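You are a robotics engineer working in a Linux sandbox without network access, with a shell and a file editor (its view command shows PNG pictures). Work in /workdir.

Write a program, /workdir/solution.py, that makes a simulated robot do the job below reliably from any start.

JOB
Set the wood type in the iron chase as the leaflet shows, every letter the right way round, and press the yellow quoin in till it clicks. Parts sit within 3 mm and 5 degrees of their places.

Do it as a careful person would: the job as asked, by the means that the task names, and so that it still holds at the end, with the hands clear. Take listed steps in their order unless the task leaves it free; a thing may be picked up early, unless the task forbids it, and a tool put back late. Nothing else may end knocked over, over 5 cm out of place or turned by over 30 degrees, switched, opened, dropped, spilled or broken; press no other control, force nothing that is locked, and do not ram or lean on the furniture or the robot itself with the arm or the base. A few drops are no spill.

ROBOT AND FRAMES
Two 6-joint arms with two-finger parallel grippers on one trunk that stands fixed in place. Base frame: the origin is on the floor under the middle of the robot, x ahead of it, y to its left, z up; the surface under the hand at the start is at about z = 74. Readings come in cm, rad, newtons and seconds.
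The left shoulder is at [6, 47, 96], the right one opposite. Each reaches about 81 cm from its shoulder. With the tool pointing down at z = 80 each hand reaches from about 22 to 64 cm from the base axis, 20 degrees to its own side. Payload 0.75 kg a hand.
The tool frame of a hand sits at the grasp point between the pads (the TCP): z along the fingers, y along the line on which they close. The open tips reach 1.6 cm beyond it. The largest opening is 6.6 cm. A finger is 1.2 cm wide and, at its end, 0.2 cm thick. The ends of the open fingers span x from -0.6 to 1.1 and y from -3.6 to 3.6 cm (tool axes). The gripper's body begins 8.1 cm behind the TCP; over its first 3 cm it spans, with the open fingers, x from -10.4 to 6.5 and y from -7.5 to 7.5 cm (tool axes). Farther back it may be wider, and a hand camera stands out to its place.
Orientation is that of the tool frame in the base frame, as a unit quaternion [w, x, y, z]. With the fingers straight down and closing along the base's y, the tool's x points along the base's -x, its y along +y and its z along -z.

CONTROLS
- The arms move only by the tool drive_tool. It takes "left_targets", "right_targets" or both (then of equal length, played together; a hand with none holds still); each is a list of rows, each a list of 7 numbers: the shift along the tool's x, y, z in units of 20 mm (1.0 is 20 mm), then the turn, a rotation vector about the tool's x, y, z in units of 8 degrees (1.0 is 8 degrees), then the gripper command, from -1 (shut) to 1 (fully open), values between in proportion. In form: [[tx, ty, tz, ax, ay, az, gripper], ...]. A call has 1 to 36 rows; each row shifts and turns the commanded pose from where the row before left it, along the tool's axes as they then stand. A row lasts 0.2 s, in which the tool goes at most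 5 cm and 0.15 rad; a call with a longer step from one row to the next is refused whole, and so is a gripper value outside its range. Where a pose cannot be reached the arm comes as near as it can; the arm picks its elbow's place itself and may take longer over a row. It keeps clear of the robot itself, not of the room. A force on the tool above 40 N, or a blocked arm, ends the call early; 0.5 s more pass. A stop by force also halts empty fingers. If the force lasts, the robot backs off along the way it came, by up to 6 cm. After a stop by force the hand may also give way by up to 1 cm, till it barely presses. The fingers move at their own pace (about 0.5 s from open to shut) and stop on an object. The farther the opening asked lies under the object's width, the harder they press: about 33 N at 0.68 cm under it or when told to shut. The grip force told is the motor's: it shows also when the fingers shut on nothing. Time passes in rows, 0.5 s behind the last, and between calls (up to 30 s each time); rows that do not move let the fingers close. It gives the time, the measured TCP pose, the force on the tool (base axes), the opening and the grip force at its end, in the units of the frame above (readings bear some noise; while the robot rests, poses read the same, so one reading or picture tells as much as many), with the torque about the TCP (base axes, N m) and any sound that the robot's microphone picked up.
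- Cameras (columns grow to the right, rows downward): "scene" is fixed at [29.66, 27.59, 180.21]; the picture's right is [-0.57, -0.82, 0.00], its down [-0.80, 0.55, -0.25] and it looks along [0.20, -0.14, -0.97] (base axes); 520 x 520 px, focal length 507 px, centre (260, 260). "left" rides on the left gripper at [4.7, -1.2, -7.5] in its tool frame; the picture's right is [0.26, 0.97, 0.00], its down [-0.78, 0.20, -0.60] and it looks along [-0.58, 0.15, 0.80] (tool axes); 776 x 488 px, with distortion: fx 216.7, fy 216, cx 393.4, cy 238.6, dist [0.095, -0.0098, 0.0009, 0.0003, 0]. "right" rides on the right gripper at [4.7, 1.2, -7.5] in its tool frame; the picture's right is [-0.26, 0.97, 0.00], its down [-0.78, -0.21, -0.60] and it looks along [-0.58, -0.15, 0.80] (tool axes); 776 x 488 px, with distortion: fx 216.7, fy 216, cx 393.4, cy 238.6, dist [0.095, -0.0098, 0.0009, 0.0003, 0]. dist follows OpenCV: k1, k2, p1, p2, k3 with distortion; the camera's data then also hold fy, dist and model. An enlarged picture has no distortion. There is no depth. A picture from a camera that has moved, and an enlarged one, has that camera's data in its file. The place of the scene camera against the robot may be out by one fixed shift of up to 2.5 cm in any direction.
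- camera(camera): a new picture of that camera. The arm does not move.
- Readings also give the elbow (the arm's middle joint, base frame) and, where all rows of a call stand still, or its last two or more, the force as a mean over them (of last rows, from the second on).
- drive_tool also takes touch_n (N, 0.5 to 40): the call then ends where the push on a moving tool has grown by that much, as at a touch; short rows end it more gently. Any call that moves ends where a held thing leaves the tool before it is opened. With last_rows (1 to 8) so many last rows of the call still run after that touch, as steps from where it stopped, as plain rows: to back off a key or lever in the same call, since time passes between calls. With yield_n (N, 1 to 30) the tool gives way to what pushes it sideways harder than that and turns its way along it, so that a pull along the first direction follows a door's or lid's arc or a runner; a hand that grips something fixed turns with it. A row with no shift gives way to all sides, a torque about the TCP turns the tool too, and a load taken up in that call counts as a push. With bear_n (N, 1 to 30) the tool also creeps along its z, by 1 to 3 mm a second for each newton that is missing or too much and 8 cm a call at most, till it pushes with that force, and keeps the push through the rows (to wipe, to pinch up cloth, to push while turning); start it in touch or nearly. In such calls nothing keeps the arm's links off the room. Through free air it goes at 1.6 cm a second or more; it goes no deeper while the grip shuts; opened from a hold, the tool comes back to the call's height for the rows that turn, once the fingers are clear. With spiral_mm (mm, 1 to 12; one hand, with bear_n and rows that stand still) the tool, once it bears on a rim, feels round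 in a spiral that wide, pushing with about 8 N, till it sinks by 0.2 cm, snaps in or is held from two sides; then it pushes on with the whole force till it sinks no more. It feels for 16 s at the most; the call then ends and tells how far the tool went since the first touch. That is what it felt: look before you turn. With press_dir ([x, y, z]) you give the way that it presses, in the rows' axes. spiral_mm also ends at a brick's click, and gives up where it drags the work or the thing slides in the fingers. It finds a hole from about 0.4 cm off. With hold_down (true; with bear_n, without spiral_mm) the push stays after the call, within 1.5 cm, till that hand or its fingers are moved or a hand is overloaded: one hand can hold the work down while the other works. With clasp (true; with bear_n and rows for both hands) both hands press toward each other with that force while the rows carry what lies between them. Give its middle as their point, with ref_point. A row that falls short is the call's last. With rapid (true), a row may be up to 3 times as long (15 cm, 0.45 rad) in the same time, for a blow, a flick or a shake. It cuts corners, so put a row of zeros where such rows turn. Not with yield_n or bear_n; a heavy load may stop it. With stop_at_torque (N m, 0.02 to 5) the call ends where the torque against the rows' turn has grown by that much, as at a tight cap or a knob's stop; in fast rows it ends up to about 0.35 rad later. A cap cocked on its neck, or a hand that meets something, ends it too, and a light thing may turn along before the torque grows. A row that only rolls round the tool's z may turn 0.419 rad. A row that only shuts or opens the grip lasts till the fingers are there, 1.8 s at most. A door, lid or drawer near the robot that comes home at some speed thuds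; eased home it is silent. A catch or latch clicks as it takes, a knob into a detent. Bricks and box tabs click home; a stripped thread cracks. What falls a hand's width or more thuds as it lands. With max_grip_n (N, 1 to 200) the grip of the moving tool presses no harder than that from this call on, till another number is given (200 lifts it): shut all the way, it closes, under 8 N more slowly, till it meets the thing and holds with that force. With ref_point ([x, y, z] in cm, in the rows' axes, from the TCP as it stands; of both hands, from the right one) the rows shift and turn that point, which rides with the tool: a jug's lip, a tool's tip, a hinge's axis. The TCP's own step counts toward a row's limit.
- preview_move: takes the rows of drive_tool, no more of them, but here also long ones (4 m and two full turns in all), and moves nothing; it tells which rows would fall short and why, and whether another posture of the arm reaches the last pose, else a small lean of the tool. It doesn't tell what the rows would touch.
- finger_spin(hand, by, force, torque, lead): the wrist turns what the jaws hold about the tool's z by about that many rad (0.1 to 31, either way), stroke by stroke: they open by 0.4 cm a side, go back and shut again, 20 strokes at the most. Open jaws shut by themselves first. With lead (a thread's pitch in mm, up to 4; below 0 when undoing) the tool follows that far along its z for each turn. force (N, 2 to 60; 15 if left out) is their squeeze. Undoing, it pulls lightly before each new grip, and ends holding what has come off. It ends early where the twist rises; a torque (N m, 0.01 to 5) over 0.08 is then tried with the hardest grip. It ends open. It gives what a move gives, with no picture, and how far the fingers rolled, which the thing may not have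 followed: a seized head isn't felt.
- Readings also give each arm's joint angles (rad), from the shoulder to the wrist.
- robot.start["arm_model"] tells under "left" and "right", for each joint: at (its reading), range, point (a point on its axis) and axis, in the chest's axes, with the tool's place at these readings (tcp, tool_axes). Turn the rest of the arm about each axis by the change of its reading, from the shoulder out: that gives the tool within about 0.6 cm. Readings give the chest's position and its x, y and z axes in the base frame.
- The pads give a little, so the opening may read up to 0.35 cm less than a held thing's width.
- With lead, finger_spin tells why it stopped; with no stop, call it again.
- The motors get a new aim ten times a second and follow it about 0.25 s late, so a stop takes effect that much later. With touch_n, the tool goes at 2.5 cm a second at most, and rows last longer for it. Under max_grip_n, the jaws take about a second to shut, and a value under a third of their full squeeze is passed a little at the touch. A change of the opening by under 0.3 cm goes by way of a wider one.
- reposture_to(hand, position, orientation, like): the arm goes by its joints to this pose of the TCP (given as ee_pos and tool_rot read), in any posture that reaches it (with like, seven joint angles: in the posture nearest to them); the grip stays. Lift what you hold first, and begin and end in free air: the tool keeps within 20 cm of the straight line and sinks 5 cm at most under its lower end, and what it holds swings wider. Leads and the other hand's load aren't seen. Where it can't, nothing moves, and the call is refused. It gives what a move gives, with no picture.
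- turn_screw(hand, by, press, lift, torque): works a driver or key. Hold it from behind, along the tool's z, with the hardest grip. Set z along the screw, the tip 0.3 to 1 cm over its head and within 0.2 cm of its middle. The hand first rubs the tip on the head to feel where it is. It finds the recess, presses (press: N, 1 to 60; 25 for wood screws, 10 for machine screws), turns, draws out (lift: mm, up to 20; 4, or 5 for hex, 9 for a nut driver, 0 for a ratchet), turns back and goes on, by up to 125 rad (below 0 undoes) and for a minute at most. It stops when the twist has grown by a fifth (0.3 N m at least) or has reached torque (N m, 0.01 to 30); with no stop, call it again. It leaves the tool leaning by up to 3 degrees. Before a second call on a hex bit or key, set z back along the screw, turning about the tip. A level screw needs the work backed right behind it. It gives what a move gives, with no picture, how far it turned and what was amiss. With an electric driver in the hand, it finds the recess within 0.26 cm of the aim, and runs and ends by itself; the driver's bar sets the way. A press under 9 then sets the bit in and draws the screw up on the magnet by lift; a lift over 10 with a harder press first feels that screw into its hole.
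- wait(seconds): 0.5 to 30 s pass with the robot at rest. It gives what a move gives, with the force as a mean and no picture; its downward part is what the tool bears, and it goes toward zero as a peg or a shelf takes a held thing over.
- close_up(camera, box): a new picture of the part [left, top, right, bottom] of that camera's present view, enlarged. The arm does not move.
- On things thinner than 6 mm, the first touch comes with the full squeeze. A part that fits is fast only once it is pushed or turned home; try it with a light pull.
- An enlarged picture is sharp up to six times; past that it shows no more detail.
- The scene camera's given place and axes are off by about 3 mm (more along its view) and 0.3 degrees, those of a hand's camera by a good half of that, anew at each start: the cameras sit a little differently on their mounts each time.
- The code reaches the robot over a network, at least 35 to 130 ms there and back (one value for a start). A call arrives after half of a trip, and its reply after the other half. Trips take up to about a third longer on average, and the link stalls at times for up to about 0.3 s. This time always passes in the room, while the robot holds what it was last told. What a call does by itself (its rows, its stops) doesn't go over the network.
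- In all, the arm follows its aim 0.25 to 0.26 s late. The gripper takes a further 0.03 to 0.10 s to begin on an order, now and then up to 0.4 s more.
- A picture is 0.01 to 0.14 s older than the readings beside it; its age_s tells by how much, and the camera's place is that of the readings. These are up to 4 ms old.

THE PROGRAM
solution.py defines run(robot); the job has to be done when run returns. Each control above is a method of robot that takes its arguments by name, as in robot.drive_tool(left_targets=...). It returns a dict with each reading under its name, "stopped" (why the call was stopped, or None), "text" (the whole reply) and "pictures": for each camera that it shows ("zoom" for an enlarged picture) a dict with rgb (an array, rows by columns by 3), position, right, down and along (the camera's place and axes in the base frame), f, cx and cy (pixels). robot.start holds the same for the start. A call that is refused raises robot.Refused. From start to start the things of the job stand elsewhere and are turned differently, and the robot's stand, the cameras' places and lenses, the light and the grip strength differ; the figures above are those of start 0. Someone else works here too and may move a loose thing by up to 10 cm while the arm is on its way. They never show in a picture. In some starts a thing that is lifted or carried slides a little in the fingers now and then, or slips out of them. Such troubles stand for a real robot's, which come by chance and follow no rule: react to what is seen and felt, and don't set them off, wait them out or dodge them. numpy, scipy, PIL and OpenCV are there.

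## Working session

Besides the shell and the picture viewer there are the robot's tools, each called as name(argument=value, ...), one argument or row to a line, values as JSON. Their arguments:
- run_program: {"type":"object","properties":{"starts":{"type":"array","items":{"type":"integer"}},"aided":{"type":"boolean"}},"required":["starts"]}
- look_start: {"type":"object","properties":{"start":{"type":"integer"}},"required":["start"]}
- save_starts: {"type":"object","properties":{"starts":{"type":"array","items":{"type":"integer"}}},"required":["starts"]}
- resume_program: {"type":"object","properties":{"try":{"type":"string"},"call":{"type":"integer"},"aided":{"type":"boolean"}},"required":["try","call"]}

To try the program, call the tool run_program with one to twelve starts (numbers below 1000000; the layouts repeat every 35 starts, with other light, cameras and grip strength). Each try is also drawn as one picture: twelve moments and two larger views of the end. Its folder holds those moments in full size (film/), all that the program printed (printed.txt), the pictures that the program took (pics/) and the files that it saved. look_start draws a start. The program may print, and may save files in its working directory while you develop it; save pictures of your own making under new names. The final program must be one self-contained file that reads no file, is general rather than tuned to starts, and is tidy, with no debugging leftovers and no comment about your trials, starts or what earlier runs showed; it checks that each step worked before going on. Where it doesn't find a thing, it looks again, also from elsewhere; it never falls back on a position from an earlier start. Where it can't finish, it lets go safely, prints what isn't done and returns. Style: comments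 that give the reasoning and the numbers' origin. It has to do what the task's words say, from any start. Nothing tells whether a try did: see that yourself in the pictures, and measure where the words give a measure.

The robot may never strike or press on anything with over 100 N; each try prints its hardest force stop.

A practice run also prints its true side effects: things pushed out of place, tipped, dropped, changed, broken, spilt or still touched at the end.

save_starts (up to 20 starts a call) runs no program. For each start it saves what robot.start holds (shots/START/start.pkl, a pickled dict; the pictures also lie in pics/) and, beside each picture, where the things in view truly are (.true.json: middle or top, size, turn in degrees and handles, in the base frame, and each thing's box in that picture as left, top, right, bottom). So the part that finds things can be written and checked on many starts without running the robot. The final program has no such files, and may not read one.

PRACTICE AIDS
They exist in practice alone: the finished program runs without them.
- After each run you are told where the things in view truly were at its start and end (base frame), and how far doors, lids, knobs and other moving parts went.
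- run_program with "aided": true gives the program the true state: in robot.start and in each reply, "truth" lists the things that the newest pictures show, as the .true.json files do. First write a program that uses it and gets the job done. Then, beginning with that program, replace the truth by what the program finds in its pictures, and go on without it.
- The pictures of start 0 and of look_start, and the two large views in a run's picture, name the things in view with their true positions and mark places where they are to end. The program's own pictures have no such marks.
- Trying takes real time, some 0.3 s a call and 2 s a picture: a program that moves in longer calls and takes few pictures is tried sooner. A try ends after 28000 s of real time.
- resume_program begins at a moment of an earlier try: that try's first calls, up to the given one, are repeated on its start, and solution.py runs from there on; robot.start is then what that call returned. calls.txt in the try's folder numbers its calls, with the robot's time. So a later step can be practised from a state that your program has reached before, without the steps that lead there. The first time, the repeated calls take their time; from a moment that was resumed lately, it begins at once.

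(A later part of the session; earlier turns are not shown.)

```bash
cd /workdir; sed -n 521,1020p solution.py
```

```text
    """The place of each row's peak near the column best, to a fraction of a column."""
    best = np.clip(best, 1, values.shape[1] - 2)
    a, b, c = (values[np.arange(len(best)), best + k] for k in (-1, 0, 1))
    return best + np.clip(0.5 * (a - c) / np.minimum(a - 2 * b + c, -1e-6), -1, 1)


def find_edges(view, drawing, body, reach):
    """Seeks the body's edges that should show a change of colour, within reach pixels."""
    shape, number = body.shape, drawing.bodies.index(body)
    if not view.shows(apply(body.T, shape.points[::10])).any():
        return None
    eye = apply(inv(body.T), view.T[:3, 3])
    use = ((eye - shape.points) * shape.normals[shape.faces]).sum(1) > 0
    use &= view.shows(apply(body.T, shape.points))
    points, inside = shape.points[use], shape.colours[shape.faces[use]]
    uv, normals, depth = project_edges(view, apply(body.T, points), shape.directions[use] @ body.T[:3, :3].T)
    slack = 0.05 + 5 * depth / view.f
    owner, colour, drawn = drawing.at(uv - 1.6 * normals)
    use = (owner == number) & (colour == inside) & (drawn > depth - slack)
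    owner, outside, drawn = drawing.at(uv + 1.6 * normals)
    use &= (owner == number) | (drawn > depth - slack * np.where(np.isin(outside, (MAT, TABLE)), 1, 0.3))
    change = HUES[outside] - HUES[inside]
    use &= (length(change) > 0.12) & ((outside != HAND) | (inside == HAND)) & (outside != UNKNOWN)
    if not use.any():
        return None
    points, uv, normals, change = points[use], uv[use], normals[use], change[use]
    # The expected change of hue picks the edge, nearer ones first ...
    hue = profiles(view.hue, uv, normals, np.arange(-reach - 3, reach + 4.0))
    rise = np.einsum("nkc,nc->nk", hue[:, 4:] - hue[:, :-4], change / length(change)[:, None] ** 2)
    steps = np.arange(-reach - 1, reach + 2.0)
    best = np.argmax(np.minimum(rise, 0.5 + 0.3 * rise) * (1 - 0.5 * (steps / (reach + 1)) ** 2), 1)
    found = (rise[np.arange(len(best)), best] > 0.15) & (np.abs(steps[best]) <= reach)
    seen = uv + (summit(rise, best) + steps[0])[:, None] * normals
    # ... and brightness, which the cameras render more sharply than hue, places it.
    rgb = profiles(view.rgb, seen, normals, np.arange(-3, 3.1, 0.5))
    rise = length(rgb[:, 3:] - rgb[:, :-3])
    seen += (summit(rise, np.argmax(rise * np.hanning(14)[2:-2], 1)) - 4.5)[:, None] * 0.5 * normals
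    return Edges(body, points, normals, seen, found)


def find_grid(view, drawing, reach):
    """Seeks the mat's thin bright lines, where they lie more than 16 pixels apart."""
    uv, normals, depth = project_edges(view, *GRID)
    use = view.shows(GRID[0]) & (depth < view.f / 8)
    for step in (-reach - 3, 0, reach + 3):
        use &= drawing.at(uv + step * normals)[1] == MAT
    if not use.any():
        return None
    uv, normals = uv[use], normals[use]
    light = 5 * profiles(view.hue, uv, normals, np.arange(-reach - 3, reach + 4.0))[..., 2]
    left, right = light[:, :-4], light[:, 4:]
    ridge = light[:, 2:-2] - 0.5 * (left + right) - 0.3 * np.abs(left - right)
    best = np.argmax(ridge, 1)
    found = (ridge.max(1) > 0.02) & (np.abs(best - reach - 1) <= reach)
    return Edges(BENCH, GRID[0][use], normals, uv + (summit(ridge, best) - reach - 1)[:, None] * normals, found)


UNSEEN = (0.0, 0)


def fit(view, bodies, freedom, reaches, carried=(), axes=np.eye(3)):
    """Moves what freedom names (bodies, and the view itself with the bodies it carries) till drawing and
    picture agree. freedom gives each one's expected error as a step along axes. Returns for each body
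    in sight the share of its edge points that match and their number, and the movers' covariances."""
    movers = list(freedom)
    starts, seats = [mover.T for mover in movers], [inv(view.T) @ body.T for body in carried]
    axes = np.kron(np.eye(2 * len(movers)), axes)
    prior = axes / np.concatenate([freedom[mover] for mover in movers]) ** 2 @ axes.T
    for reach in reaches:
        drawing = Drawing(view, bodies)
        sought = [body for body in bodies if body in freedom or view in freedom and body is BENCH]
        edges = [find_edges(view, drawing, body, reach) for body in sought]
        if view in freedom and reach <= 5:
            edges.append(find_grid(view, drawing, reach))
        edges = [e for e in edges if e is not None]
        for cut in np.maximum(1.6, 1.3 * reach * 0.65 ** np.arange(4)):
            normal = prior.copy()
            pull = -prior @ np.concatenate([offset(m.T, T) for m, T in zip(movers, starts)])
            for e in edges:
                error, by_body, by_camera = e.misfit(view)
                # Neighbouring points err alike, so each counts as if it were 1.5 pixels out.
                weight = e.found * np.clip(1 - (error / cut) ** 2, 0, None) ** 2 / 1.5 ** 2
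                moving = [(movers.index(m), J) for m, J in ((e.body, by_body), (view, by_camera)) if m in freedom]
                columns = np.concatenate([6 * k + np.arange(6) for k, _ in moving])
                J = np.hstack([J for _, J in moving])
                normal[np.ix_(columns, columns)] += J.T @ (J * weight[:, None])
                pull[columns] -= J.T @ (weight * error)
            for mover, step in zip(movers, np.linalg.solve(normal, pull).reshape(-1, 6)):
                mover.T = moved(mover.T, step)
        for body, seat in zip(carried, seats):
            body.T = view.T @ seat
    matches = {}
    for e in edges:
        matches[e.body] = np.r_[matches.get(e.body, []), e.matches(view)]
    covariance = np.linalg.inv(normal)
    return ({body: (m.mean(), len(m)) for body, m in matches.items()},
            {m: covariance[6 * k:6 * k + 6, 6 * k:6 * k + 6] for k, m in enumerate(movers)})


def fit_one(view, body, others, freedom, reaches, axes=np.eye(3)):
    """Moves one body alone. Returns the share of its edge points that match, and their number."""
    return fit(view, others + [body], {body: freedom}, reaches, axes=axes)[0].get(body, UNSEEN)


def freedom_of(shift, turn, flat=False):
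    """Expected errors of a pose in cm and degrees; a flat thing only slides and spins."""
    if flat:
        return np.array([shift, shift, 0.003, 1e-3, 1e-3, turn * DEG])
    return np.array([shift] * 3 + [turn * DEG] * 3)


def aim_view(view, bodies, carried, expected):
    """Brings a view that may be centimetres and degrees out near enough for its edges to be sought. Edges
    look much alike, so this goes by the hues of whole areas, in a small copy of the picture."""
    small = View(cv2.resize(view.rgb, None, fx=0.25, fy=0.25, interpolation=cv2.INTER_AREA),
                 view.f / 4, (view.centre - 1.5) / 4, view.T)
    clear = cv2.dilate(np.uint8(Drawing(small, carried).owner >= 0), np.ones((5, 5), np.uint8)) == 0
    grid = np.dstack(np.meshgrid(np.arange(small.width), np.arange(small.height)))
    rays = np.dstack([(grid - small.centre) / small.f, np.ones(clear.shape)])

    def compare(blur):
        """The places that should show, and the picture's and the drawing's hues there."""
        drawing = Drawing(small, bodies)
        points = apply(small.T, rays / drawing.near[..., None])
        use = clear & (np.abs(points[..., 0] + 4) < 21) & (np.abs(points[..., 1]) < 45)     # short of the leaflet
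        share = cv2.GaussianBlur(np.float32(use), (0, 0), blur)[..., None] + 1e-6
        seen, drawn = (cv2.GaussianBlur(hue[..., :2] * use[..., None], (0, 0), blur) / share
                       for hue in (small.hue, HUES[drawing.colour]))
        return use, points, seen - seen[use].mean(0), drawn - drawn[use].mean(0)

    def settle(T):
        small.T = T
        for blur in (9, 7, 5, 4, 3, 2.5, 2, 1.5, 1.2):
            use, points, seen, drawn = compare(blur)
            slopes = np.stack(np.gradient((seen + drawn) / 2, axis=(1, 0)), -1)[use].reshape(-1, 2)
            points, error = np.repeat(points[use], 2, 0), (seen - drawn)[use].ravel()
            J = Edges(BENCH, points, slopes, 0, None).misfit(small)[2]
            weight = 1 / (0.1 ** 2 + error ** 2) / (4 * blur ** 2)
            step = np.linalg.solve(J.T @ (J * weight[:, None]) + np.diag(expected ** -2.0),
                                   -J.T @ (weight * error) - offset(small.T, view.T) / expected ** 2)
            small.T = moved(small.T, 1.3 * step)
        return (seen * drawn)[use].sum() / np.sqrt((seen[use] ** 2).sum() * (drawn[use] ** 2).sum()), small.T

    best = settle(view.T)
    for turn in (EX, -EX, EY, -EY):
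        if best[0] < 0.9:
            best = max(best, settle(view.T @ pose(R=rot(8 * DEG * turn))), key=lambda result: result[0])
    for body in carried:
        body.T = best[1] @ inv(view.T) @ body.T
    view.T = best[1]
    return best[0]

# ======================================================================================
# Finding parts whose place isn't known.
# ======================================================================================

AREA = (-26, 34, -66, 66)   # the table from its near edge on, as far as the arms reach
WARM = (RIM, YELLOW, WOOD, BROWN)


class Part(Body):
    def __init__(self, kind, T):
        super().__init__(kind.shape, T)
        self.kind, self.flat, self.pushes = kind, False, 0
        self.by_hand = False    # whether a hand's camera has seen it, which outweighs the scene camera
        self.checked = False    # whether it has had a second look since it was last moved
        self.doubtful = False   # whether it may be something else, such as the end of a bar that is mostly hidden
        # The shares of its edges and of its colour that matched when it was found, what that was worth
        # against other readings of the picture, and the share of edges at the last close look.
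        self.match = self.purity = self.score = self.seen = 0.0

    @property
    def middle(self):
        return self.T[:3, 3]

    @property
    def upright(self):
        return any(self.T[2, :3] @ like[:, 2] > 0.7 for like in self.kind.likes)

    def distance(self, points):
        local = apply(inv(self.T), points)
        return np.min([box_distance(local - middle, half) for middle, half in self.kind.boxes], 0)

    def step_from(self, T):
        """The step from the pose T to the nearest of the part's poses that look alike, in T's axes."""
        steps = [offset(inv(T) @ self.T @ pose(R=like), pose()) for like in self.kind.likes]
        return min(steps, key=lambda step: length(step[3:]))


def likeness(view, drawing, colour, neighbourhood=None):
    """For each pixel, from 1 if it has the colour of a part's body to -1 if it hasn't. Sunlight and
    shade tint things as much as half the difference between wood and table, so the tint of the bare
    ground nearby is taken off."""
    tint = (view.hue - HUES[drawing.colour])[..., :2]
    bare = np.isin(drawing.colour, (TABLE, MAT, IRON, BED))
    usual = np.median(tint[bare], 0) if bare.any() else np.zeros(2)
    if neighbourhood:
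        coded = np.uint8(np.clip(128 + 150 * np.where(bare[..., None], tint, usual), 0, 255))
        usual = (np.dstack([cv2.medianBlur(coded[..., k].copy(), neighbourhood | 1) for k in (0, 1)]) - 128.0) / 150
    red, yellow = np.moveaxis(view.hue[..., :2] - usual, -1, 0)
    # The two add up to 0.45 (in glare) to 0.85 for wood, to 0.3 at most for ink and to less for the ground.
    # Yellow less red is over 0.6 for the quoin, about 0.1 for a strip and far below 0 for a star.
    low, high = {WOOD: (-0.45, np.inf), BROWN: (-0.45, 0.37), YELLOW: (0.37, np.inf)}[colour]
    margin = np.minimum(red + yellow - 0.33, np.minimum(yellow - red - low, high - yellow + red))
    return np.float32(np.clip(margin / 0.15, -1, 1))


def warmth(view, known, colour=WOOD, neighbourhood=None):
    """Likeness to a colour, which counts in a pixel's favour only if nothing known accounts for it."""
    drawing = Drawing(view, known)
    warm = likeness(view, drawing, colour, neighbourhood)
    explained = cv2.dilate(np.uint8(np.isin(drawing.colour, WARM + (RED, INK))), np.ones((3, 3), np.uint8)) > 0
    return np.float32(np.where(drawing.colour == HAND, 0, np.where(explained, np.minimum(warm, 0), warm)))


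def shows_ink(view, part, others):
    """Whether a part that is taken to lie with a bare face up has a letter or a knob on that face.
    Its edges alone don't tell: they match those of any part of about its size."""
    if part.upright:
        return False
    drawing, axis = Drawing(view, others + [part]), np.abs(part.T[2, :3]).argmax()
    grid = np.reshape(np.meshgrid(*[np.linspace(-0.8, 0.8, 12)] * 2), (2, -1)).T
    middle = np.minimum(part.kind.half, 2.2)        # all of the widest block, and of a bar as much as that
    points = apply(part.T, np.insert(grid, axis, np.sign(part.T[2, axis]), 1) * middle)
    uv = view.pixels(points[view.shows(points)])
    uv = uv[drawing.at(uv)[0] == len(others)]
    if len(uv) <= 20:
        return False
    # Glare pales a whole face, so ink has to be paler than the wood round it, and what is overexposed
    # tells nothing. The leanest letter covers a third of its block.
    wood = sample(likeness(view, drawing, WOOD), uv[None])[sample(view.rgb, uv[None]).max(-1) < 240]
    return len(wood) > 0 and (wood < max(np.percentile(wood, 80) - 0.65, -0.8)).sum() > 0.18 * len(uv)


def stencils(view, kind, poses):
    """For each pose, how much of each pixel would show the colour of the part's body."""
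    # The rim round a letter is only 2 mm wide, so it is drawn three times as large and then reduced.
    box = 3 * view.pixels(apply(poses, SIGNS * kind.half)) + 1
    marks = [3 * view.pixels(apply(poses, np.c_[loop, np.full(len(loop), kind.corners[:, 2].max())])) + 1
             for loop in kind.marks]
    facing = ((view.T[:3, 3] - poses[:, :3, 3]) * poses[:, :3, 2]).sum(1) > kind.half[2]
    masks = []
    for k in range(len(poses)):
        mask = np.zeros((3 * view.height, 3 * view.width), np.float32)
        fill(mask, [cv2.convexHull(np.float32(box[k]))], 1)
        if marks and facing[k]:
            fill(mask, [loop[k] for loop in marks], 0)
        masks.append(cv2.resize(mask, (view.width, view.height), interpolation=cv2.INTER_AREA))
    return np.array(masks)


def support(point, others, margin):
    """The height of what a point could rest on: the bench, or a part that is hardly higher than it."""
    height = ground(*point[:2], margin)
    for other in others:
        top = other.kind.top(other.T)
        if top < point[2] + 0.6 and other.distance(np.r_[point[:2], other.middle[2]]) < margin:
            height = max(height, top)
    return height


def let_rest(part, eye, others):
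    """Slides a part along the line of sight, which one picture tells worst, till it rests."""
    for _ in range(2):
        corners = apply(part.T, part.kind.corners)
        lowest = corners[corners[:, 2].argmin()]
        if part.kind.long:
            # A picture from afar hardly shows a bar's slope either: it lies like a beam on the
            # two points, one on each side of its middle, that hold the middle highest.
            axis, steps = unit(part.T[:3, 1] * (1, 1, 0)), np.arange(0.1, part.kind.half[1], 0.4)
            back, front = (np.array([support(part.middle + side * s * axis, others, 0.3) for s in steps])
                           for side in (-1, 1))
            slopes = (front - back[:, None]) / (steps + steps[:, None])
            heights = front - slopes * steps
            best = np.unravel_index(heights.argmax(), heights.shape)
            part.T = turned(part.T, turn_between(part.T[:3, 1], axis + slopes[best] * EZ), part.middle)
            part.flat = part.flat and abs(slopes[best]) < 0.01
            up = np.abs(part.T[2, :3]).argmax()
            drop = part.middle[2] - part.kind.half[up] - heights[best]
        elif part.flat:
            drop = lowest[2] - support(np.r_[part.middle[:2], lowest[2]], others, 0.3)
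        else:
            drop = lowest[2] - support(lowest, others, -0.3)
        ray = part.middle - eye
        part.T = shifted(part.T, -ray * drop / ray[2])


def tilt_of(T):
    """The turn that would lay a part flat on the face that it is nearest to lying on."""
    axis = np.abs(T[2, :3]).argmax()
    return turn_between(T[:3, axis] * np.sign(T[2, axis]), EZ)


def refine(view, part, known, reaches):
    """Fits a part that is roughly in place, first freely, then as lying flat if it nearly does.
    Returns the share of its edge points that match."""
    others = [body for body in known if isinstance(body, Part)]
    part.flat = length(tilt_of(part.T)) < DEG
    let_rest(part, view.T[:3, 3], others)
    fit_one(view, part, known, freedom_of(0.4, 12, part.kind.long), reaches)
    # A block that rests on the board's edge leans by 10 degrees at least.
    part.flat = length(tilt_of(part.T)) < 7 * DEG
    if part.flat:
        part.T = turned(part.T, tilt_of(part.T), part.middle)
    let_rest(part, view.T[:3, 3], others)
    freedom = freedom_of(0.3, 4, True) if part.flat else freedom_of(0.2, 3) * (1, 1, 0.1, 1, 1, 1)
    return fit_one(view, part, known, freedom, reaches[-2:])[0]


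def coverage(view, warm, part):
    """How much unexplained colour a part would account for, in square cm, less what it would
    add wrongly; and that as a share of its own area."""
    mask = stencils(view, part.kind, part.T[None])[0] > 0.5
    gain = warm[mask].sum()
    return gain / view.scale(part.middle) ** 2, gain / max(np.abs(warm[mask]).sum(), 1)


def spins(turns, step, span=360):
    return np.array([rot(EZ * a * DEG) @ rot(turn) for turn in turns for a in np.arange(0, span, step)])


UPRIGHT = [np.zeros(3)]
ON_SIDE = [EX * np.pi / 2, EX * -np.pi / 2, EY * np.pi / 2, EY * -np.pi / 2, EY * np.pi]
# Blocks that lie on the board's edge lean by up to 30 degrees; the fit makes up for 12.
LEANS = [rot(EZ * a * DEG) @ EX * 21 * DEG for a in range(0, 360, 45)]


def match_block(view, spot, known, kinds, turns, leans):
    """The part of these kinds that best explains the picture near a spot."""
    scale, size, slide = 7, 7.2, 11     # pixels to the cm, window in cm, and pixels searched each way
    window, wide = view.window(spot, scale, size), view.window(spot, scale, size + 2 * slide / scale)
    warm = warmth(wide, known)
    patches = np.lib.stride_tricks.sliding_window_view(warm, window.rgb.shape[:2])
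    patches = patches.reshape(-1, window.width ** 2)
    guesses = []
    for kind in kinds:
        upright = spins(turns, 10, 360 / kind.fold if turns is UPRIGHT else 360)
        poses = pose(spot, np.concatenate([rot(lean) @ upright for lean in leans]))
        scores = stencils(window, kind, poses).reshape(len(poses), -1) @ patches.T
        for k in np.argsort(-scores.max(1))[:1 if turns is UPRIGHT else 8]:
            down, right = (np.array(divmod(scores[k].argmax(), 2 * slide + 1)) - slide) / scale
            guesses.append((scores[k].max(), kind, shifted(poses[k], window.T[:3, :3] @ (right, down, 0))))
    guesses.sort(key=lambda guess: -guess[0])
    close = view.window(spot, 18, 12)
    warm, parts = warmth(close, known), []
    for score, kind, T in guesses[:3 if turns is UPRIGHT else 10]:
        if score > max(0.7 * guesses[0][0], 0.7 * scale ** 2):
            part = Part(kind, T)
            part.match = refine(close, part, known, (6, 4, 3))
            gain, part.purity = coverage(close, warm, part)
            part.score = gain * part.match
            if not shows_ink(close, part, known):
                parts.append(part)
    return max(parts, key=lambda part: part.score, default=None)


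def match_bar(view, T, kind, known):
    """The strip or quoin that best explains the picture near a rough pose."""
    close = view.window(T[:3, 3], 18, 24)
    warm, parts = warmth(close, known, kind.colour, 150), []
    for roll in (0, 90, -90, 180) if kind.marks else (0, 90):
        part = Part(kind, T @ pose(R=rot(EY * roll * DEG)))
        part.match = refine(close, part, known, (14, 8, 4, 3))
        gain, part.purity = coverage(close, warm, part)
        # Where the picture leaves it open, a bar is more likely to lie as it was laid out.
        part.score = gain * part.match * (1 if part.upright else 0.85 * (not shows_ink(close, part, known)))
        parts.append(part)
    return max(parts, key=lambda part: part.score)


def best_match(image, points, angles, patches):
    """Slides and turns a pattern of weighted rectangles over a ground map. Returns for each cell the
    best score, from -1 to 1 times the map's values, and the angle that gave it."""
    step = points[1, 0, 0] - points[0, 0, 0]
    n = int(max(length(np.array(outline)).max() for outline, _ in patches) / step) + 1
    best, which = np.full(image.shape, -np.inf), np.zeros(image.shape)
    for angle in angles:
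        kernel = np.zeros((2 * n + 1, 2 * n + 1), np.float32)
        for outline, weight in patches:
            fill(kernel, [(np.array(outline) @ rot(EZ * angle)[:2, :2].T)[:, ::-1] / step + n], weight)
        score = cv2.filter2D(np.float32(image), -1, kernel / np.abs(kernel).sum(), borderType=cv2.BORDER_CONSTANT)
        best, which = np.maximum(score, best), np.where(score > best, angle, which)
    return best, which


def best_pose(image, points, angles, patches):
    best, which = best_match(image, points, angles, patches)
    cell = np.unravel_index(best.argmax(), best.shape)
    return pose(points[cell], rot(EZ * which[cell]))


def green_map(view):
    return view.ground_map(np.clip((np.median(view.hue[..., 0]) - view.hue[..., 0]) / 0.2, 0, 1), 0, 0.5)


def find_mat(view):
    """The rough pose of the world: a green rectangle with a gap in it."""
    return best_pose(*green_map(view), np.arange(-45, 46, 3) * DEG,
                     [(rect(*np.add(BOARD, (-3, 3, -3, 3))), -1), (rect(*BOARD), 1), (CHASE_OUTLINE, -2)])


def find_gap(view):
    """The rough pose of the chase on the mat."""
    green, points = green_map(view)
    on_mat = (points[..., 0] > BOARD[0]) & (points[..., 0] < BOARD[1]) & (np.abs(points[..., 1]) < BOARD[3])
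    return best_pose((green - 0.5) * on_mat, points, np.arange(-44, 45, 2) * DEG,
                     [(1.2 * np.array(CHASE_OUTLINE), 1), (CHASE_OUTLINE, -1)])


def find_leaflet(view):
    """Behind the board, the leaflet's lower edge is a line along which the picture turns brighter."""
    light, points = view.ground_map(view.hue[..., 2], TABLE_Z, 0.25)
    ahead, behind = np.roll(light, 2, 0), np.roll(light, -2, 0)
    rise = np.clip((behind - ahead) / 0.05, 0, 1) * (ahead > 0) * (points[..., 0] > BOARD[1] + 2)
    return Leaflet(best_pose(rise, points, np.arange(-30, 31) * DEG, [(centred((0.5, Leaflet.WIDTH)), 1)]))


def wide_warmth(view, known, colour):
    """For a view of much of the table, in which the light changes over some 12 cm."""
    return warmth(view, known, colour, min(round(12 * view.f / view.T[2, 3]), 200))


def bar_spots(view, known, kind):
    """Rough poses of long bars of a kind's colour, the likeliest first."""
    step = 0.25
    warm, points = view.ground_map(wide_warmth(view, known, kind.colour), 0.6, step)
    # A bar is warm all along and has cold ground on both sides, unlike a chain of blocks.
    patches = [(centred((width, 2 * kind.half[1])), weight) for width, weight in ((5.0, -0.3), (2.8, 0), (1.5, 1))]
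    best, which = best_match(warm, points, np.arange(0, 180, 3) * DEG, patches)
    return [pose(points[k], rot(EZ * which[k])) for k in peaks(best, 0.4, 3 / step)[:6]]


def block_spots(view, known, pale=False):
    """Middles of patches of unexplained wood colour, the largest first. Glare leaves only a pale trace of it."""
    step, warm = 0.25, wide_warmth(view, known, WOOD)
    warm, points = view.ground_map(np.clip(warm + (1.0 if pale else 0.5), 0, 1) * (warm != 0), 1.0, step)
    amount = cv2.GaussianBlur(warm, (0, 0), 1.1 / step)
    return [points[k] for k in peaks(amount, 0.15, 1.2 / step)]


def peaks(image, least, radius):
    highest = cv2.dilate(image, np.ones((2 * int(radius) + 1,) * 2, np.uint8))
    return sorted(zip(*np.nonzero((image >= highest) & (image > least))), key=lambda k: -image[k])


# ======================================================================================
# The arm's geometry, worked out from robot.start["arm_model"]. The joints are: heading,
# shoulder, elbow, forearm roll, wrist pitch and tool roll.
# ======================================================================================

SHOULDER = np.array([6.0, 47.0, 96.0])      # the left one; the right is its mirror image
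UPPER_ARM, FOREARM, HAND_LENGTH = np.array([5.955, 0, 30.0]), 30.0, 19.98
JOINT_AXES = np.array([EZ, EY, EY, EZ, EY, EZ])
LINKS = np.array([0 * EZ, UPPER_ARM, FOREARM * EZ, 0 * EZ, 0 * EZ, HAND_LENGTH * EZ])
# The joints' ranges, less a margin for errors; a nearly straight elbow or wrist is hard to steer.
LOWEST, HIGHEST = np.array([-2.9, -1.7, 0.42, -1.4, 0.2, -2.92]), np.array([2.9, 1.17, 2.62, 1.4, 1.7, 2.92])
STRAIGHT_ELBOW = 0.3
TRUNK_X, TRUNK_Z = 18.5, 86.5               # 1 cm farther from the robot's stand than preview_move allows
DOWN = np.diag([-1.0, 1.0, -1.0])


def chain(shoulder, q):
    """The tool's pose, and each joint's axis and a point on it."""
    R, p, axes, points = np.eye(3), shoulder, [], []
    for turn, axis, link in zip(rot(JOINT_AXES * q[:, None]), JOINT_AXES, LINKS):
        axes.append(R @ axis)
        points.append(p)
        R = R @ turn
        p = p + R @ link
    return pose(p, R), np.array(axes), np.array(points)


def joints_for(shoulder, T):
    """The joint angles, elbow up, for one tool pose or a stack. Out of reach the elbow is straight."""
    wrist = T[..., :3, 3] - T[..., :3, 2] * HAND_LENGTH - shoulder
    upper, kink = length(UPPER_ARM), np.arctan2(UPPER_ARM[0], UPPER_ARM[2])
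    bend = np.arccos(np.clip((length(wrist) ** 2 - upper ** 2 - FOREARM ** 2) / (2 * upper * FOREARM), -1, 1))
    heading = np.arctan2(wrist[..., 1], wrist[..., 0])
    pitch = (np.arctan2(length(wrist[..., :2]), wrist[..., 2])
             - np.arctan2(FOREARM * np.sin(bend), upper + FOREARM * np.cos(bend)))
    outward = np.stack([np.cos(heading), np.sin(heading), 0 * heading], -1)
    forearm = outward * np.sin(pitch + bend)[..., None] + EZ * np.cos(pitch + bend)[..., None]
    sideways = np.cross(EZ, outward)
    M = np.stack([np.cross(sideways, forearm), sideways, forearm], -2) @ T[..., :3, :3]
    return np.stack([heading, pitch - kink, bend + kink, np.arctan2(M[..., 1, 2], M[..., 0, 2]),
                     np.arccos(np.clip(M[..., 2, 2], -1, 1)), np.arctan2(M[..., 2, 1], -M[..., 2, 0])], -1)


def weight_torques(axes, points, tool):
    """Roughly the torque (N m) of the arm's own weight on each joint."""
    masses = ((1.2, (points[1] + points[2]) / 2, 2), (1.0, (points[2] + points[3]) / 2, 3),
              (1.0, tool[:3, 3] - 13 * tool[:3, 2], 6))
    return sum(0.0981 * mass * (np.cross(middle - points, -EZ) * axes).sum(1) * (np.arange(6) < carriers)
               for mass, middle, carriers in masses)


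# ======================================================================================
# Driving an arm. Two things stand between an order and the fingertips. The joints stick
# within a band about their aim, which the readings show. And the fingertips aren't where
# they are read, which the hand's camera shows.
```

```bash
cd /workdir; sed -n 1021,1500p solution.py
```

```text
# ======================================================================================

STIFFNESS = np.array([80.0, 80.0, 80.0, 35.0, 20.0, 20.0])      # N m per rad
STICKING = np.array([4.5, 15.0, 7.0, 3.0, 3.0, 5.0]) * 1e-3     # half that band, in rad
SCATTER = np.array([1.2, 1.5, 5.0, 3.0, 4.0, 3.0]) * 1e-3       # of where a joint comes to rest
FULL_GAP = 6.6
HAND_BOX = [120, 20, 660, 360]      # the part of a hand camera's view with the fingers and what lies ahead
# Expected errors of: the joints' zeros, their sag for each N m, the robot's place in the
# world (the scene camera may be 2.5 cm out), and the camera's place on the hand.
EXPECTED = np.r_[0.015, 0.015, 0.02, 0.06, 0.04, 0.03, 1e-5, 1e-3, 2e-3, 3e-3, 3e-3, 1e-5,
                 1.5, 1.5, 0.5, 0.006, 0.006, 0.008, 0.2, 0.2, 0.2, 0.003, 0.003, 0.003]
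NO_FORCE = np.zeros(3)
# The left hand's x, y, z and heading in the base frame: parked with the arm folded beside the trunk,
# parked above the table's near corner, and on its way to and from either.
FOLDED, ASIDE, GATE = (4, 24, 100, -1.65), (28, 55, 98, 0.35), (34, 26, 98, -0.7)


class Setback(Exception):
    """A step didn't work, and the bench has to be looked over before the next."""


def read_pose(reply, hand):
    return pose(reply[hand + "_ee_pos"], Rotation.from_quat(np.roll(reply[hand + "_tool_rot"], -1)).as_matrix())


def between(T0, T1, stride):
    """Poses on the straight way from T0 to T1, stride cm or a matching turn apart."""
    step = offset(T1, T0)
    n = int(max(length(step[:3]), 20 * length(step[3:])) / stride) + 1
    return [moved(T0, step * k / n) for k in range(1, n + 1)]


class Arm:
    def __init__(self, robot, name):
        self.robot, self.name, self.side = robot, name, 1 if name == "left" else -1
        self.shoulder = SHOULDER * (1, self.side, 1)
        self.ordered = read_pose(robot.start, name)
        self.mount = inv(self.ordered) @ View.of(robot.start["pictures"][name]).T
        self.base = self.errors = self.doubt = None
        self.start_afresh(pose())
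        self.lag = np.c_[np.array([0, 0.01, 0, 0, 0, 0]), STICKING]     # each joint's sag and width
        self.lag_doubt = np.array([np.diag([0.015, 0.15 * width]) ** 2 for width in STICKING])
        self.opening, self.force, self.parked = FULL_GAP, NO_FORCE, False
        self.load, self.seat = None, None       # the part that is held, and its pose in the tool's frame
        self.taken_at = None                    # the tool's pose and the load's lowest height at the grasp
        self.clicked = self.calibrated = False
        # Folded, an arm is best out of the way, unless the scene camera stands low behind its shoulder.
        self.parking = ASIDE if self.hiding(FOLDED) > self.hiding(ASIDE) + 0.2 else FOLDED
        self.read(robot.start)

    def read(self, reply):
        self.q = joints_for(self.shoulder, read_pose(reply, self.name))
        self.gap, self.reply = reply[self.name + "_finger_gap"], reply
        heard = " ".join(line for line in reply["text"].splitlines() if line.startswith("heard"))
        self.clicked = (self.clicked or "snap" in heard or "click" in heard) and "pop" not in heard

    # ---- where the hand truly is -----------------------------------------------------

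    def start_afresh(self, base):
        """Forgets the calibration. base is the pose of the robot in the world, as far as it is known."""
        self.base, self.errors, self.doubt = base, np.zeros(24), np.diag(EXPECTED ** 2)

    def slip(self, q):
        """By how much the joints' true angles exceed their readings q."""
        tool, axes, points = chain(self.shoulder, q)
        return self.errors[:6] + self.errors[6:12] * weight_torques(axes, points, tool)

    @property
    def stand(self):
        return moved(self.base, self.errors[12:18])

    def tool_at(self, q):
        return self.stand @ chain(self.shoulder, q + self.slip(q))[0]

    @property
    def tool(self):
        return self.tool_at(self.q)

    @property
    def lens(self):
        """The camera's pose in the tool's frame."""
        return moved(self.mount, self.errors[18:])

    def joints(self, T):
        """The readings at which the tool truly has the pose T."""
        q = joints_for(self.shoulder, inv(self.stand) @ T)
        return q - self.slip(q)

    def strain(self, T):
        """For each of these poses: 0 if it is easy to reach, about 1 with the arm stretched or the hand
        close to the robot's stand, and infinite beyond that."""
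        T = inv(self.stand) @ T
        q = joints_for(self.shoulder, T)
        read = q - self.errors[:6]
        within = ((np.minimum(q, read) > LOWEST) & (np.maximum(q, read) < HIGHEST)).all(-1)
        costs = np.where(within, np.clip(1 - (q[..., 2] - LOWEST[2]) / 0.35, 0, 1) ** 2, np.inf)
        near = within & (T[:, 0, 3] < TRUNK_X + 17)
        x, _, z = np.moveaxis(apply(np.float32(T[near]), np.float32(hand_points(FULL_GAP))), -1, 0)
        clear = np.maximum(x - TRUNK_X, z - TRUNK_Z).min(-1)
        costs[near] += np.where(clear > 0, np.clip(1 - clear, 0, 1), np.inf)
        return costs

    def photograph(self):
        """A view from the hand's camera, posed as well as the calibration so far allows."""
        view = View.of(self.robot.close_up(camera=self.name, box=HAND_BOX)["pictures"]["zoom"])
        self.q = joints_for(self.shoulder, view.T @ inv(self.mount))
        view.T = self.tool @ self.lens
        return view

    def camera_slopes(self):
        """How the camera's pose changes with each of the errors."""
        tool, axes, points = chain(self.shoulder, self.q + self.slip(self.q))
        torques, stand = weight_torques(axes, points, tool), self.stand
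        eye, axes, points = (stand @ tool @ self.lens)[:3, 3], axes @ stand[:3, :3].T, apply(stand, points)
        by_joints = np.c_[np.cross(axes, eye - points), axes].T
        by_stand = np.block([[np.eye(3), np.cross(np.eye(3), eye - stand[:3, 3]).T], [np.zeros((3, 3)), np.eye(3)]])
        return np.hstack([by_joints, by_joints * torques, by_stand, np.kron(np.eye(2), (stand @ tool)[:3, :3])])

    def camera_spread(self):
        """The expected error of the camera's pose, as a step."""
        slopes = self.camera_slopes()
        return np.sqrt(np.diag(slopes @ self.doubt @ slopes.T))

    def blur(self):
        """By about what angle a drawing of the camera's view may be out, for things 20 cm away."""
        spread = self.camera_spread()
        return spread[3:].max() + spread[:3].max() / 20

    def see(self, surprise, covariance):
        """Learns from the step by which the camera was seen to be off."""
        if length(surprise[3:]) > 6 * self.blur() + DEG:
            self.doubt[:6, :6] += np.diag(EXPECTED[:6] ** 2) / 4      # the joints' zeros were trusted too far
        self.learn(self.camera_slopes(), surprise, covariance)

    def learn(self, slopes, surprise, covariance):
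        """One step of a Kalman filter on the errors."""
        gain = self.doubt @ slopes.T @ np.linalg.inv(slopes @ self.doubt @ slopes.T + covariance)
        self.errors = self.errors + gain @ surprise
        self.doubt = self.doubt - gain @ slopes @ self.doubt
        self.doubt = (self.doubt + self.doubt.T) / 2

    # ---- moving ----------------------------------------------------------------------

    def call(self, control, **arguments):
        try:
            self.read(control(**arguments))
        except self.robot.Refused as refusal:
            raise Setback(f"refused: {refusal}") from None
        if self.reply["stopped"]:
            self.ordered, self.force = read_pose(self.reply, self.name), NO_FORCE
            raise Setback(self.reply["stopped"])

    def drive(self, rows):
        grip = float(2 * self.opening / FULL_GAP - 1)
        rows = [[*map(float, row / np.repeat((2, 8 * DEG), 3)), grip] for row in rows]
        self.call(self.robot.drive_tool, **{self.name + "_targets": rows})

    def grip(self, opening):
        self.opening = min(opening, FULL_GAP)
        self.drive([np.zeros(6)])

    def send(self, aims):
        """Plays joint aims as rows, with steps between where the rows would be too long."""
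        rows, poses = [], [self.ordered]
        last = joints_for(self.shoulder, self.ordered)
        for aim in aims:
            for n in itertools.count(1):
                more = [chain(self.shoulder, last + (aim - last) * k / n)[0] for k in range(1, n + 1)]
                steps = [inv(a) @ b for a, b in zip(poses[-1:] + more, more)]
                steps = np.array([np.r_[T[:3, 3], rotvec(T[:3, :3])] for T in steps])
                if length(steps[:, :3]).max() < 4.5 and length(steps[:, 3:]).max() < 0.145:
                    break
            rows, poses, last = rows + list(steps), poses + more, aim
        for first in range(0, len(rows), 36):
            self.drive(rows[first:first + 36])
            self.ordered = poses[min(first + 36, len(rows))]

    def follow(self, path, force=NO_FORCE, free=True):
        """Leads the joints through the readings in path. Each joint that is to move is aimed past its
        goal by the width it sticks, and all against their sag. The push at the fingertips changes to
        force (N) on the way. After a move that nothing hindered (free), what is left teaches sag and width."""
        start, aims, ways = self.q, [], np.zeros(6)
        turning = start
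        tool, axes, points = chain(self.shoulder, path[-1])
        give = np.cross(axes, (apply(tool, TIP) - points) / 100) @ self.stand[:3, :3].T / STIFFNESS[:, None]
        for k, q in enumerate(path):
            going = np.abs(q - turning) > 0.6 * SCATTER
            ways, turning = np.where(going, np.sign(q - turning), ways), np.where(going, q, turning)
            push = self.force + (force - self.force) * (k + 1) / len(path)
            aims.append(q + ways * self.lag[:, 1] - self.lag[:, 0] + give @ push)
            aims[-1][2] = max(aims[-1][2], STRAIGHT_ELBOW)
        self.lag_doubt += np.diag([0.02, 0.004]) ** 2 * min(length(q - start), 1.0)
        self.force, self.parked = np.array(force, float), False
        self.send(aims + aims[-1:])
        if free and not self.force.any():
            self.learn_lag(self.q - path[-1], ways)

    def learn_lag(self, left, ways):
        """A Kalman filter for each joint that has moved. A miss far beyond the scatter means that
        something held the arm back, and teaches nothing."""
        slopes = np.c_[np.ones(6), -ways]
        spread = np.einsum("ji,jik,jk->j", slopes, self.lag_doubt, slopes) + SCATTER ** 2
        if (np.abs(left) > 3 * np.sqrt(spread) + STICKING)[ways != 0].sum() > 1:
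            return
        for j in np.nonzero(ways)[0]:
            doubt = self.lag_doubt[j]
            gain = doubt @ slopes[j] / spread[j]
            self.lag[j] = np.clip(self.lag[j] + gain * left[j], (-0.035, 0.3 * STICKING[j]), (0.035, 1.6 * STICKING[j]))
            self.lag_doubt[j] = doubt - np.outer(gain, slopes[j] @ doubt) + np.diag([0.4, 0.1]) * SCATTER[j] ** 2

    def path_through(self, poses):
        """Readings for a run of near poses, with the tool's roll kept from wrapping round."""
        path = np.unwrap([self.q] + [self.joints(T) for T in poses], axis=0)[1:]
        path[:, 5] = np.clip(path[:, 5], -3.0, 3.0)
        return path

    def slide(self, T, stride=0.6, **options):
        """Goes straight to the tool pose T."""
        self.follow(self.path_through(between(self.tool, T, stride)), **options)

    def is_over(self, T):
        """Whether the tool is turned about like these poses, and about above them."""
        tool = self.tool
        return ((length(T[..., :2, 3] - tool[:2, 3]) < 1.5)
                & ((T[..., :3, :3] * tool[:3, :3]).sum((-1, -2)) > 1 + 2 * np.cos(15 * DEG)))

    def bodies(self):
        """The two fingers and the load, if any, where they are now."""
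        if self.load is None:
            return fingers(self.tool, self.gap)
        self.load.T = self.tool @ self.seat
        return fingers(self.tool, self.gap) + [self.load]

    def seat_of(self, part):
        """Where the closed fingers have brought a part: between them, and square to them if the gap says so."""
        seat, boxes = inv(self.tool) @ part.T, part.kind.boxes[:2 if part.kind.long else 1]
        middle, half = min(boxes, key=lambda box: box_distance(apply(inv(seat), TIP) - box[0], box[1]))
        seat = shifted(seat, -apply(seat, middle)[1] * EY)
        axis = np.abs(seat[1, :3]).argmax()
        if self.gap < 2 * half[axis] + 0.15:
            seat = turned(seat, turn_between(seat[:3, axis] * np.sign(seat[1, axis]), EY), TIP)
        return seat

    def points(self):
        """The outline of the hand and its load, in the tool's frame."""
        hand = hand_points(max(self.gap, self.opening))
        return hand if self.load is None else np.vstack([hand, apply(self.seat, self.load.kind.corners)])

    def raised(self, T, floor):
        """T, lifted till all of the hand and its load is above floor."""
        return shifted(T, EZ * max(floor - apply(T, self.points())[:, 2].min(), 0))

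    def travel(self, T, floor, leaflet):
        """Rises above floor and crosses over to T. The wrist goes straight, which keeps it within reach,
        and the tool's roll goes the way that its range allows. The lowest point sinks no lower than
        at either end, and all gives way to the leaflet."""
        start, outline = self.raised(self.tool, floor), self.points()
        path = list(self.path_through(between(self.tool, start, 1.2)))
        rolls = path[-1][5], self.joints(T)[5]
        heights = [apply(X, outline)[:, 2].min() for X in (start, T)]
        wrists = [apply(X, -HAND_LENGTH * EZ) for X in (start, T)]
        tilt = turn_between(start[:3, 2], T[:3, 2])
        n = int(max(length(wrists[1] - wrists[0]) / 2.5, length(tilt) / 0.08, abs(rolls[1] - rolls[0]) / 0.13)) + 3
        for share in (1 - np.cos(np.pi * np.arange(1, n + 1) / n)) / 2:
            X = pose(wrists[0] + (wrists[1] - wrists[0]) * share, rot(tilt * share) @ start[:3, :3])
            X = X @ pose(HAND_LENGTH * EZ)
            roll = rolls[0] + (rolls[1] - rolls[0]) * share
            X = X @ pose(R=rot(EZ * (roll - self.joints(X)[5])))
            X = shifted(X, EZ * (heights[0] + (heights[1] - heights[0]) * share - apply(X, outline)[:, 2].min()))
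            back = max(leaflet.depth(apply(X, outline)).max() + 8 * share * (1 - share), 0)
            q = self.joints(shifted(X, -back * leaflet.T[:3, 0]))
            path.append(np.r_[q[:5], roll])
        self.follow(path)

    def fixed_pose(self, x, y, z, heading):
        """Readings for the fingers pointing down at a point of the base frame, mirrored for the right arm."""
        return joints_for(self.shoulder, pose((x, y * self.side, z), rot(EZ * heading * self.side) @ DOWN))

    def hiding(self, spot):
        """The share of the table that the arm, taken as 12 cm thick, hides from the scene camera."""
        eye = np.array(self.robot.start["pictures"]["scene"]["position"])
        tool, _, joints = chain(self.shoulder, self.fixed_pose(*spot))
        links = np.linspace(joints, np.vstack([joints[1:], tool[:3, 3]]), 6).reshape(-1, 3)
        table = np.array([(x, y, MAT_HEIGHT) for x in range(28, 67, 4) for y in range(-45, 46, 5)])
        return (length(np.cross(unit(table - eye)[:, None], links - eye)).min(1) < 6).mean()

    def anchor(self):
        """Rows are relative, so the order has to be known: after a stop this sets it anew."""
        T = chain(self.shoulder, self.q - self.lag[:, 0])[0]
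        self.call(self.robot.reposture_to, hand=self.name, position=T[:3, 3].tolist(),
                  orientation=np.roll(Rotation.from_matrix(T[:3, :3]).as_quat(), 1).tolist(),
                  like=list(self.reply[self.name + "_joint angles"]))
        self.ordered = T

    def park(self, floor, leaflet):
        """Takes the arm out of the scene camera's and the other arm's way."""
        if not self.parked:
            gate = self.fixed_pose(*GATE)
            if leaflet:
                self.travel(self.tool_at(gate), floor, leaflet)
            self.follow([gate, self.fixed_pose(*self.parking)])
            self.parked = True

    def unpark(self):
        if self.parked:
            self.follow([self.fixed_pose(*GATE)])

# ======================================================================================
# What is known of the bench, and how pictures keep it true.
# ======================================================================================

TILE = 28.0     # cm across an enlarged picture of the scene camera: about 18 pixels to the cm
SURE, LIKELY, DOUBTFUL = 0.75, 0.6, 0.42    # shares of matching edge points; a wrong letter gets 0.3 to 0.65


class Scene:
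    def __init__(self, robot):
        self.robot, self.parts = robot, []
        self.eye = None         # the scene camera's pose
        self.leaflet = None
        self.stale = False      # whether something is known to have got away
        self.leads = []         # spots where a camera has shown wood that couldn't be made out
        CHASE.T = pose()

    def bodies(self, *left_out):
        return [body for body in (BENCH, CHASE, *self.parts) if body not in left_out]

    def missing(self):
        """The kinds of which fewer have been found than the leaflet lists."""
        return [kind for kind in KINDS.values() if self.surplus(kind) < 0]

    def surplus(self, kind):
        return sum(part.kind is kind for part in self.parts) - sum(place.kind is kind for place in PLACES)

    def doubtful(self):
        return [part for part in self.parts if part.doubtful]

    def is_vacant(self, spot):
        return all(length((spot - part.middle)[:2]) > 1.5 and part.distance(spot) > 0.3 for part in self.parts)

    def strays(self, view, hand=(), pale=False):
        """Spots where a view shows wood that nothing known accounts for."""
        return self.in_sight(view, block_spots(view, self.bodies() + list(hand), pale))

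    def in_sight(self, view, spots):
        """Those spots that a view shows steeply enough, and not on the leaflet, whose pictures are
        coloured like the parts themselves."""
        far = np.inf if view.T is self.eye else 1.8 * view.T[2, 3]
        return [spot for spot in spots if self.leaflet.depth(spot) < -1 and length(spot - view.T[:3, 3]) < far]

    def admit(self, part):
        """Adds a part unless its spot is taken. Of too many of one kind, the least certain is dropped."""
        if all(other.distance(part.middle) > 0.3 for other in self.parts):
            self.parts.append(part)
            if self.surplus(part.kind) > 0:
                self.parts.remove(min((p for p in self.parts if p.kind is part.kind),
                                      key=lambda p: p.match + 0.2 * p.by_hand + 0.5 * p.upright))

    def forget(self, part):
        self.parts.remove(part)
        self.stale = True

    # ---- the scene camera ------------------------------------------------------------

    def enlarge(self, plain, point, width):
        """An enlarged picture, width cm across, about a point."""
        half = min(width * plain.scale(point), plain.width) / 2
        middle = np.clip(plain.pixels(point), half, np.array([plain.width, plain.height]) - half)
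        box = [float(v) for v in (*(middle - half), *(middle + half))]
        view = View.of(self.robot.close_up(camera="scene", box=box)["pictures"]["zoom"])
        view.T = plain.T
        return view

    def find_chase(self, hint=None):
        """Finds the green mat with the chase on it. Where to begin is taken from hint, a hand's view in
        the base frame, if there is one. Returns the pose of the robot's base, or None."""
        plain = View.of(self.robot.camera(camera="scene")["pictures"]["scene"])
        given, first, middle = plain.T, hint or plain, pose((46, 0, MAT_HEIGHT))    # of the arms' reach
        first.T = inv(middle) @ first.T
        plain.T = inv(middle @ find_mat(first)) @ given
        wide = self.enlarge(plain, np.array([-4.5, 0, 0]), 76)
        if hint:
            aim_view(wide, [BENCH, CHASE], [], np.array([4, 4, 1, 0.005, 0.005, 0.1]))
        # Seen from a metre away, a slight tilt and a shift look alike, so the given tilt is kept.
        for reaches, expected in (((14, 10, 6), 2), ((4, 3), 1)):
            freedom = {wide: np.array([expected] * 3 + [0.005, 0.005, 0.02 * expected]),
                       CHASE: freedom_of(0.03, 0.1, True)}
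            matches = fit(wide, [BENCH, CHASE], freedom, reaches)[0]
        if matches.get(BENCH, UNSEEN)[0] < DOUBTFUL:
            return None
        self.eye = plain.T = wide.T
        self.leaflet = find_leaflet(plain)
        base = self.eye @ inv(given)
        heading = rot(EZ * rotvec(base[:3, :3])[2])
        chase = inv(base)[:3, 3] * (1, 1, 0) + EZ * MAT_HEIGHT
        return pose(-heading @ chase, heading)

    def survey(self):
        """With the arms parked: checks the known parts and seeks the others. What a hand has seen is
        kept even if it doesn't show, as it may be hidden from here. Returns such parts."""
        plain = View.of(self.robot.camera(camera="scene")["pictures"]["scene"])
        plain.T, tiles, self.leads = self.eye, [], []
        wanted = [part.middle for part in self.parts] + self.strays(plain)

        def closer(point, radius):
            around = point + radius * np.vstack([np.eye(3)[:2], -np.eye(3)[:2]])
            around = np.vstack([around[plain.shows(around)], point])
            for tile in tiles:
                if tile.shows(around, 0).all():
                    return tile
            # A new picture leans toward the other things that are to be seen.
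            near = np.array([p for p in wanted + [point] if length(p - point) < 0.7 * TILE])
            lean = near.mean(0) - point
            tiles.append(self.enlarge(plain, point + unit(lean) * min(length(lean), TILE / 2 - radius - 1), TILE))
            return tiles[-1]

        self.check_chase(plain, closer)
        unseen = [part for part in self.parts if not self.confirm(part, closer)]
        self.parts = [part for part in self.parts if part.by_hand or part not in unseen]
        self.detect(plain, closer)
        self.stale = False
        return [part for part in unseen if part in self.parts]

    def confirm(self, part, closer):
        """Whether a part is still there. What only this camera has seen is followed if it has moved. What a
        hand has measured is left for a hand to check, since wrong poses may look alike from here."""
        radius, others = part.kind.half[1] + 2.5, self.bodies(part)
        close, twin = closer(part.middle, radius).window(part.middle, 18, 2 * radius + 2), Part(part.kind, part.T)
        least, twin.flat = min(LIKELY, part.match - 0.25), part.flat
        part.seen = fit_one(close, twin, others, freedom_of(0.15, 2, part.flat), (5, 3))[0]
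        if part.seen < least and not part.by_hand:
            twin.T = part.T
            part.seen = refine(close, twin, others, (6, 4, 3))
        stays = length((twin.middle - part.middle)[:2]) < 0.3
        if part.seen >= least and not (stays or part.by_hand):
            part.T, part.flat = twin.T, twin.flat
        return part.seen >= least and (stays or not part.by_hand)

    def check_chase(self, plain, closer):
        """Makes sure that the chase is where it was, or seeks it anew on the mat."""
        def found():
            return self.follow_chase(closer(CHASE.T[:3, 3], 12), [])[0] > LIKELY

        before = {body: body.T for body in self.bodies()}
        if not found():
            self.move_chase(find_gap(plain))
            if not found():
                for body, T in before.items():
                    body.T = T

    def move_chase(self, T):
        """What lies in the chase goes along with it."""
        for part in self.parts:
            if beyond_opening(part.middle) < 0:
                part.T = T @ inv(CHASE.T) @ part.T
        CHASE.T = T

    def follow_chase(self, view, hand):
        before = CHASE.T
        found = self.refit(view, CHASE, self.bodies(CHASE) + hand, True)
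        T, CHASE.T = CHASE.T, before
        self.move_chase(T)
        return found

    def detect(self, view, closer, hand=()):
        """Adds the parts that a view shows, and leads for the rest. closer gives the best picture of a point."""
        def known():
            return self.bodies() + list(hand)

        def consider(part, least):
            if part is not None and min(part.match, part.purity) > (LIKELY if hand else least):
                # A hand's camera often catches no more than a corner, beside a finger or at the picture's edge.
                part.by_hand = bool(hand)
                part.doubtful = part.by_hand or part.match < LIKELY or not part.upright
                self.admit(part)

        # Packed type is hard to make out afresh, so what is missing is first sought at its place.
        for place in PLACES:
            part, radius = Part(place.kind, place.T), place.kind.half[1] + 2.5
            if (self.surplus(part.kind) < 0 and view.shows(apply(part.T, part.kind.corners)).sum() > 3
```

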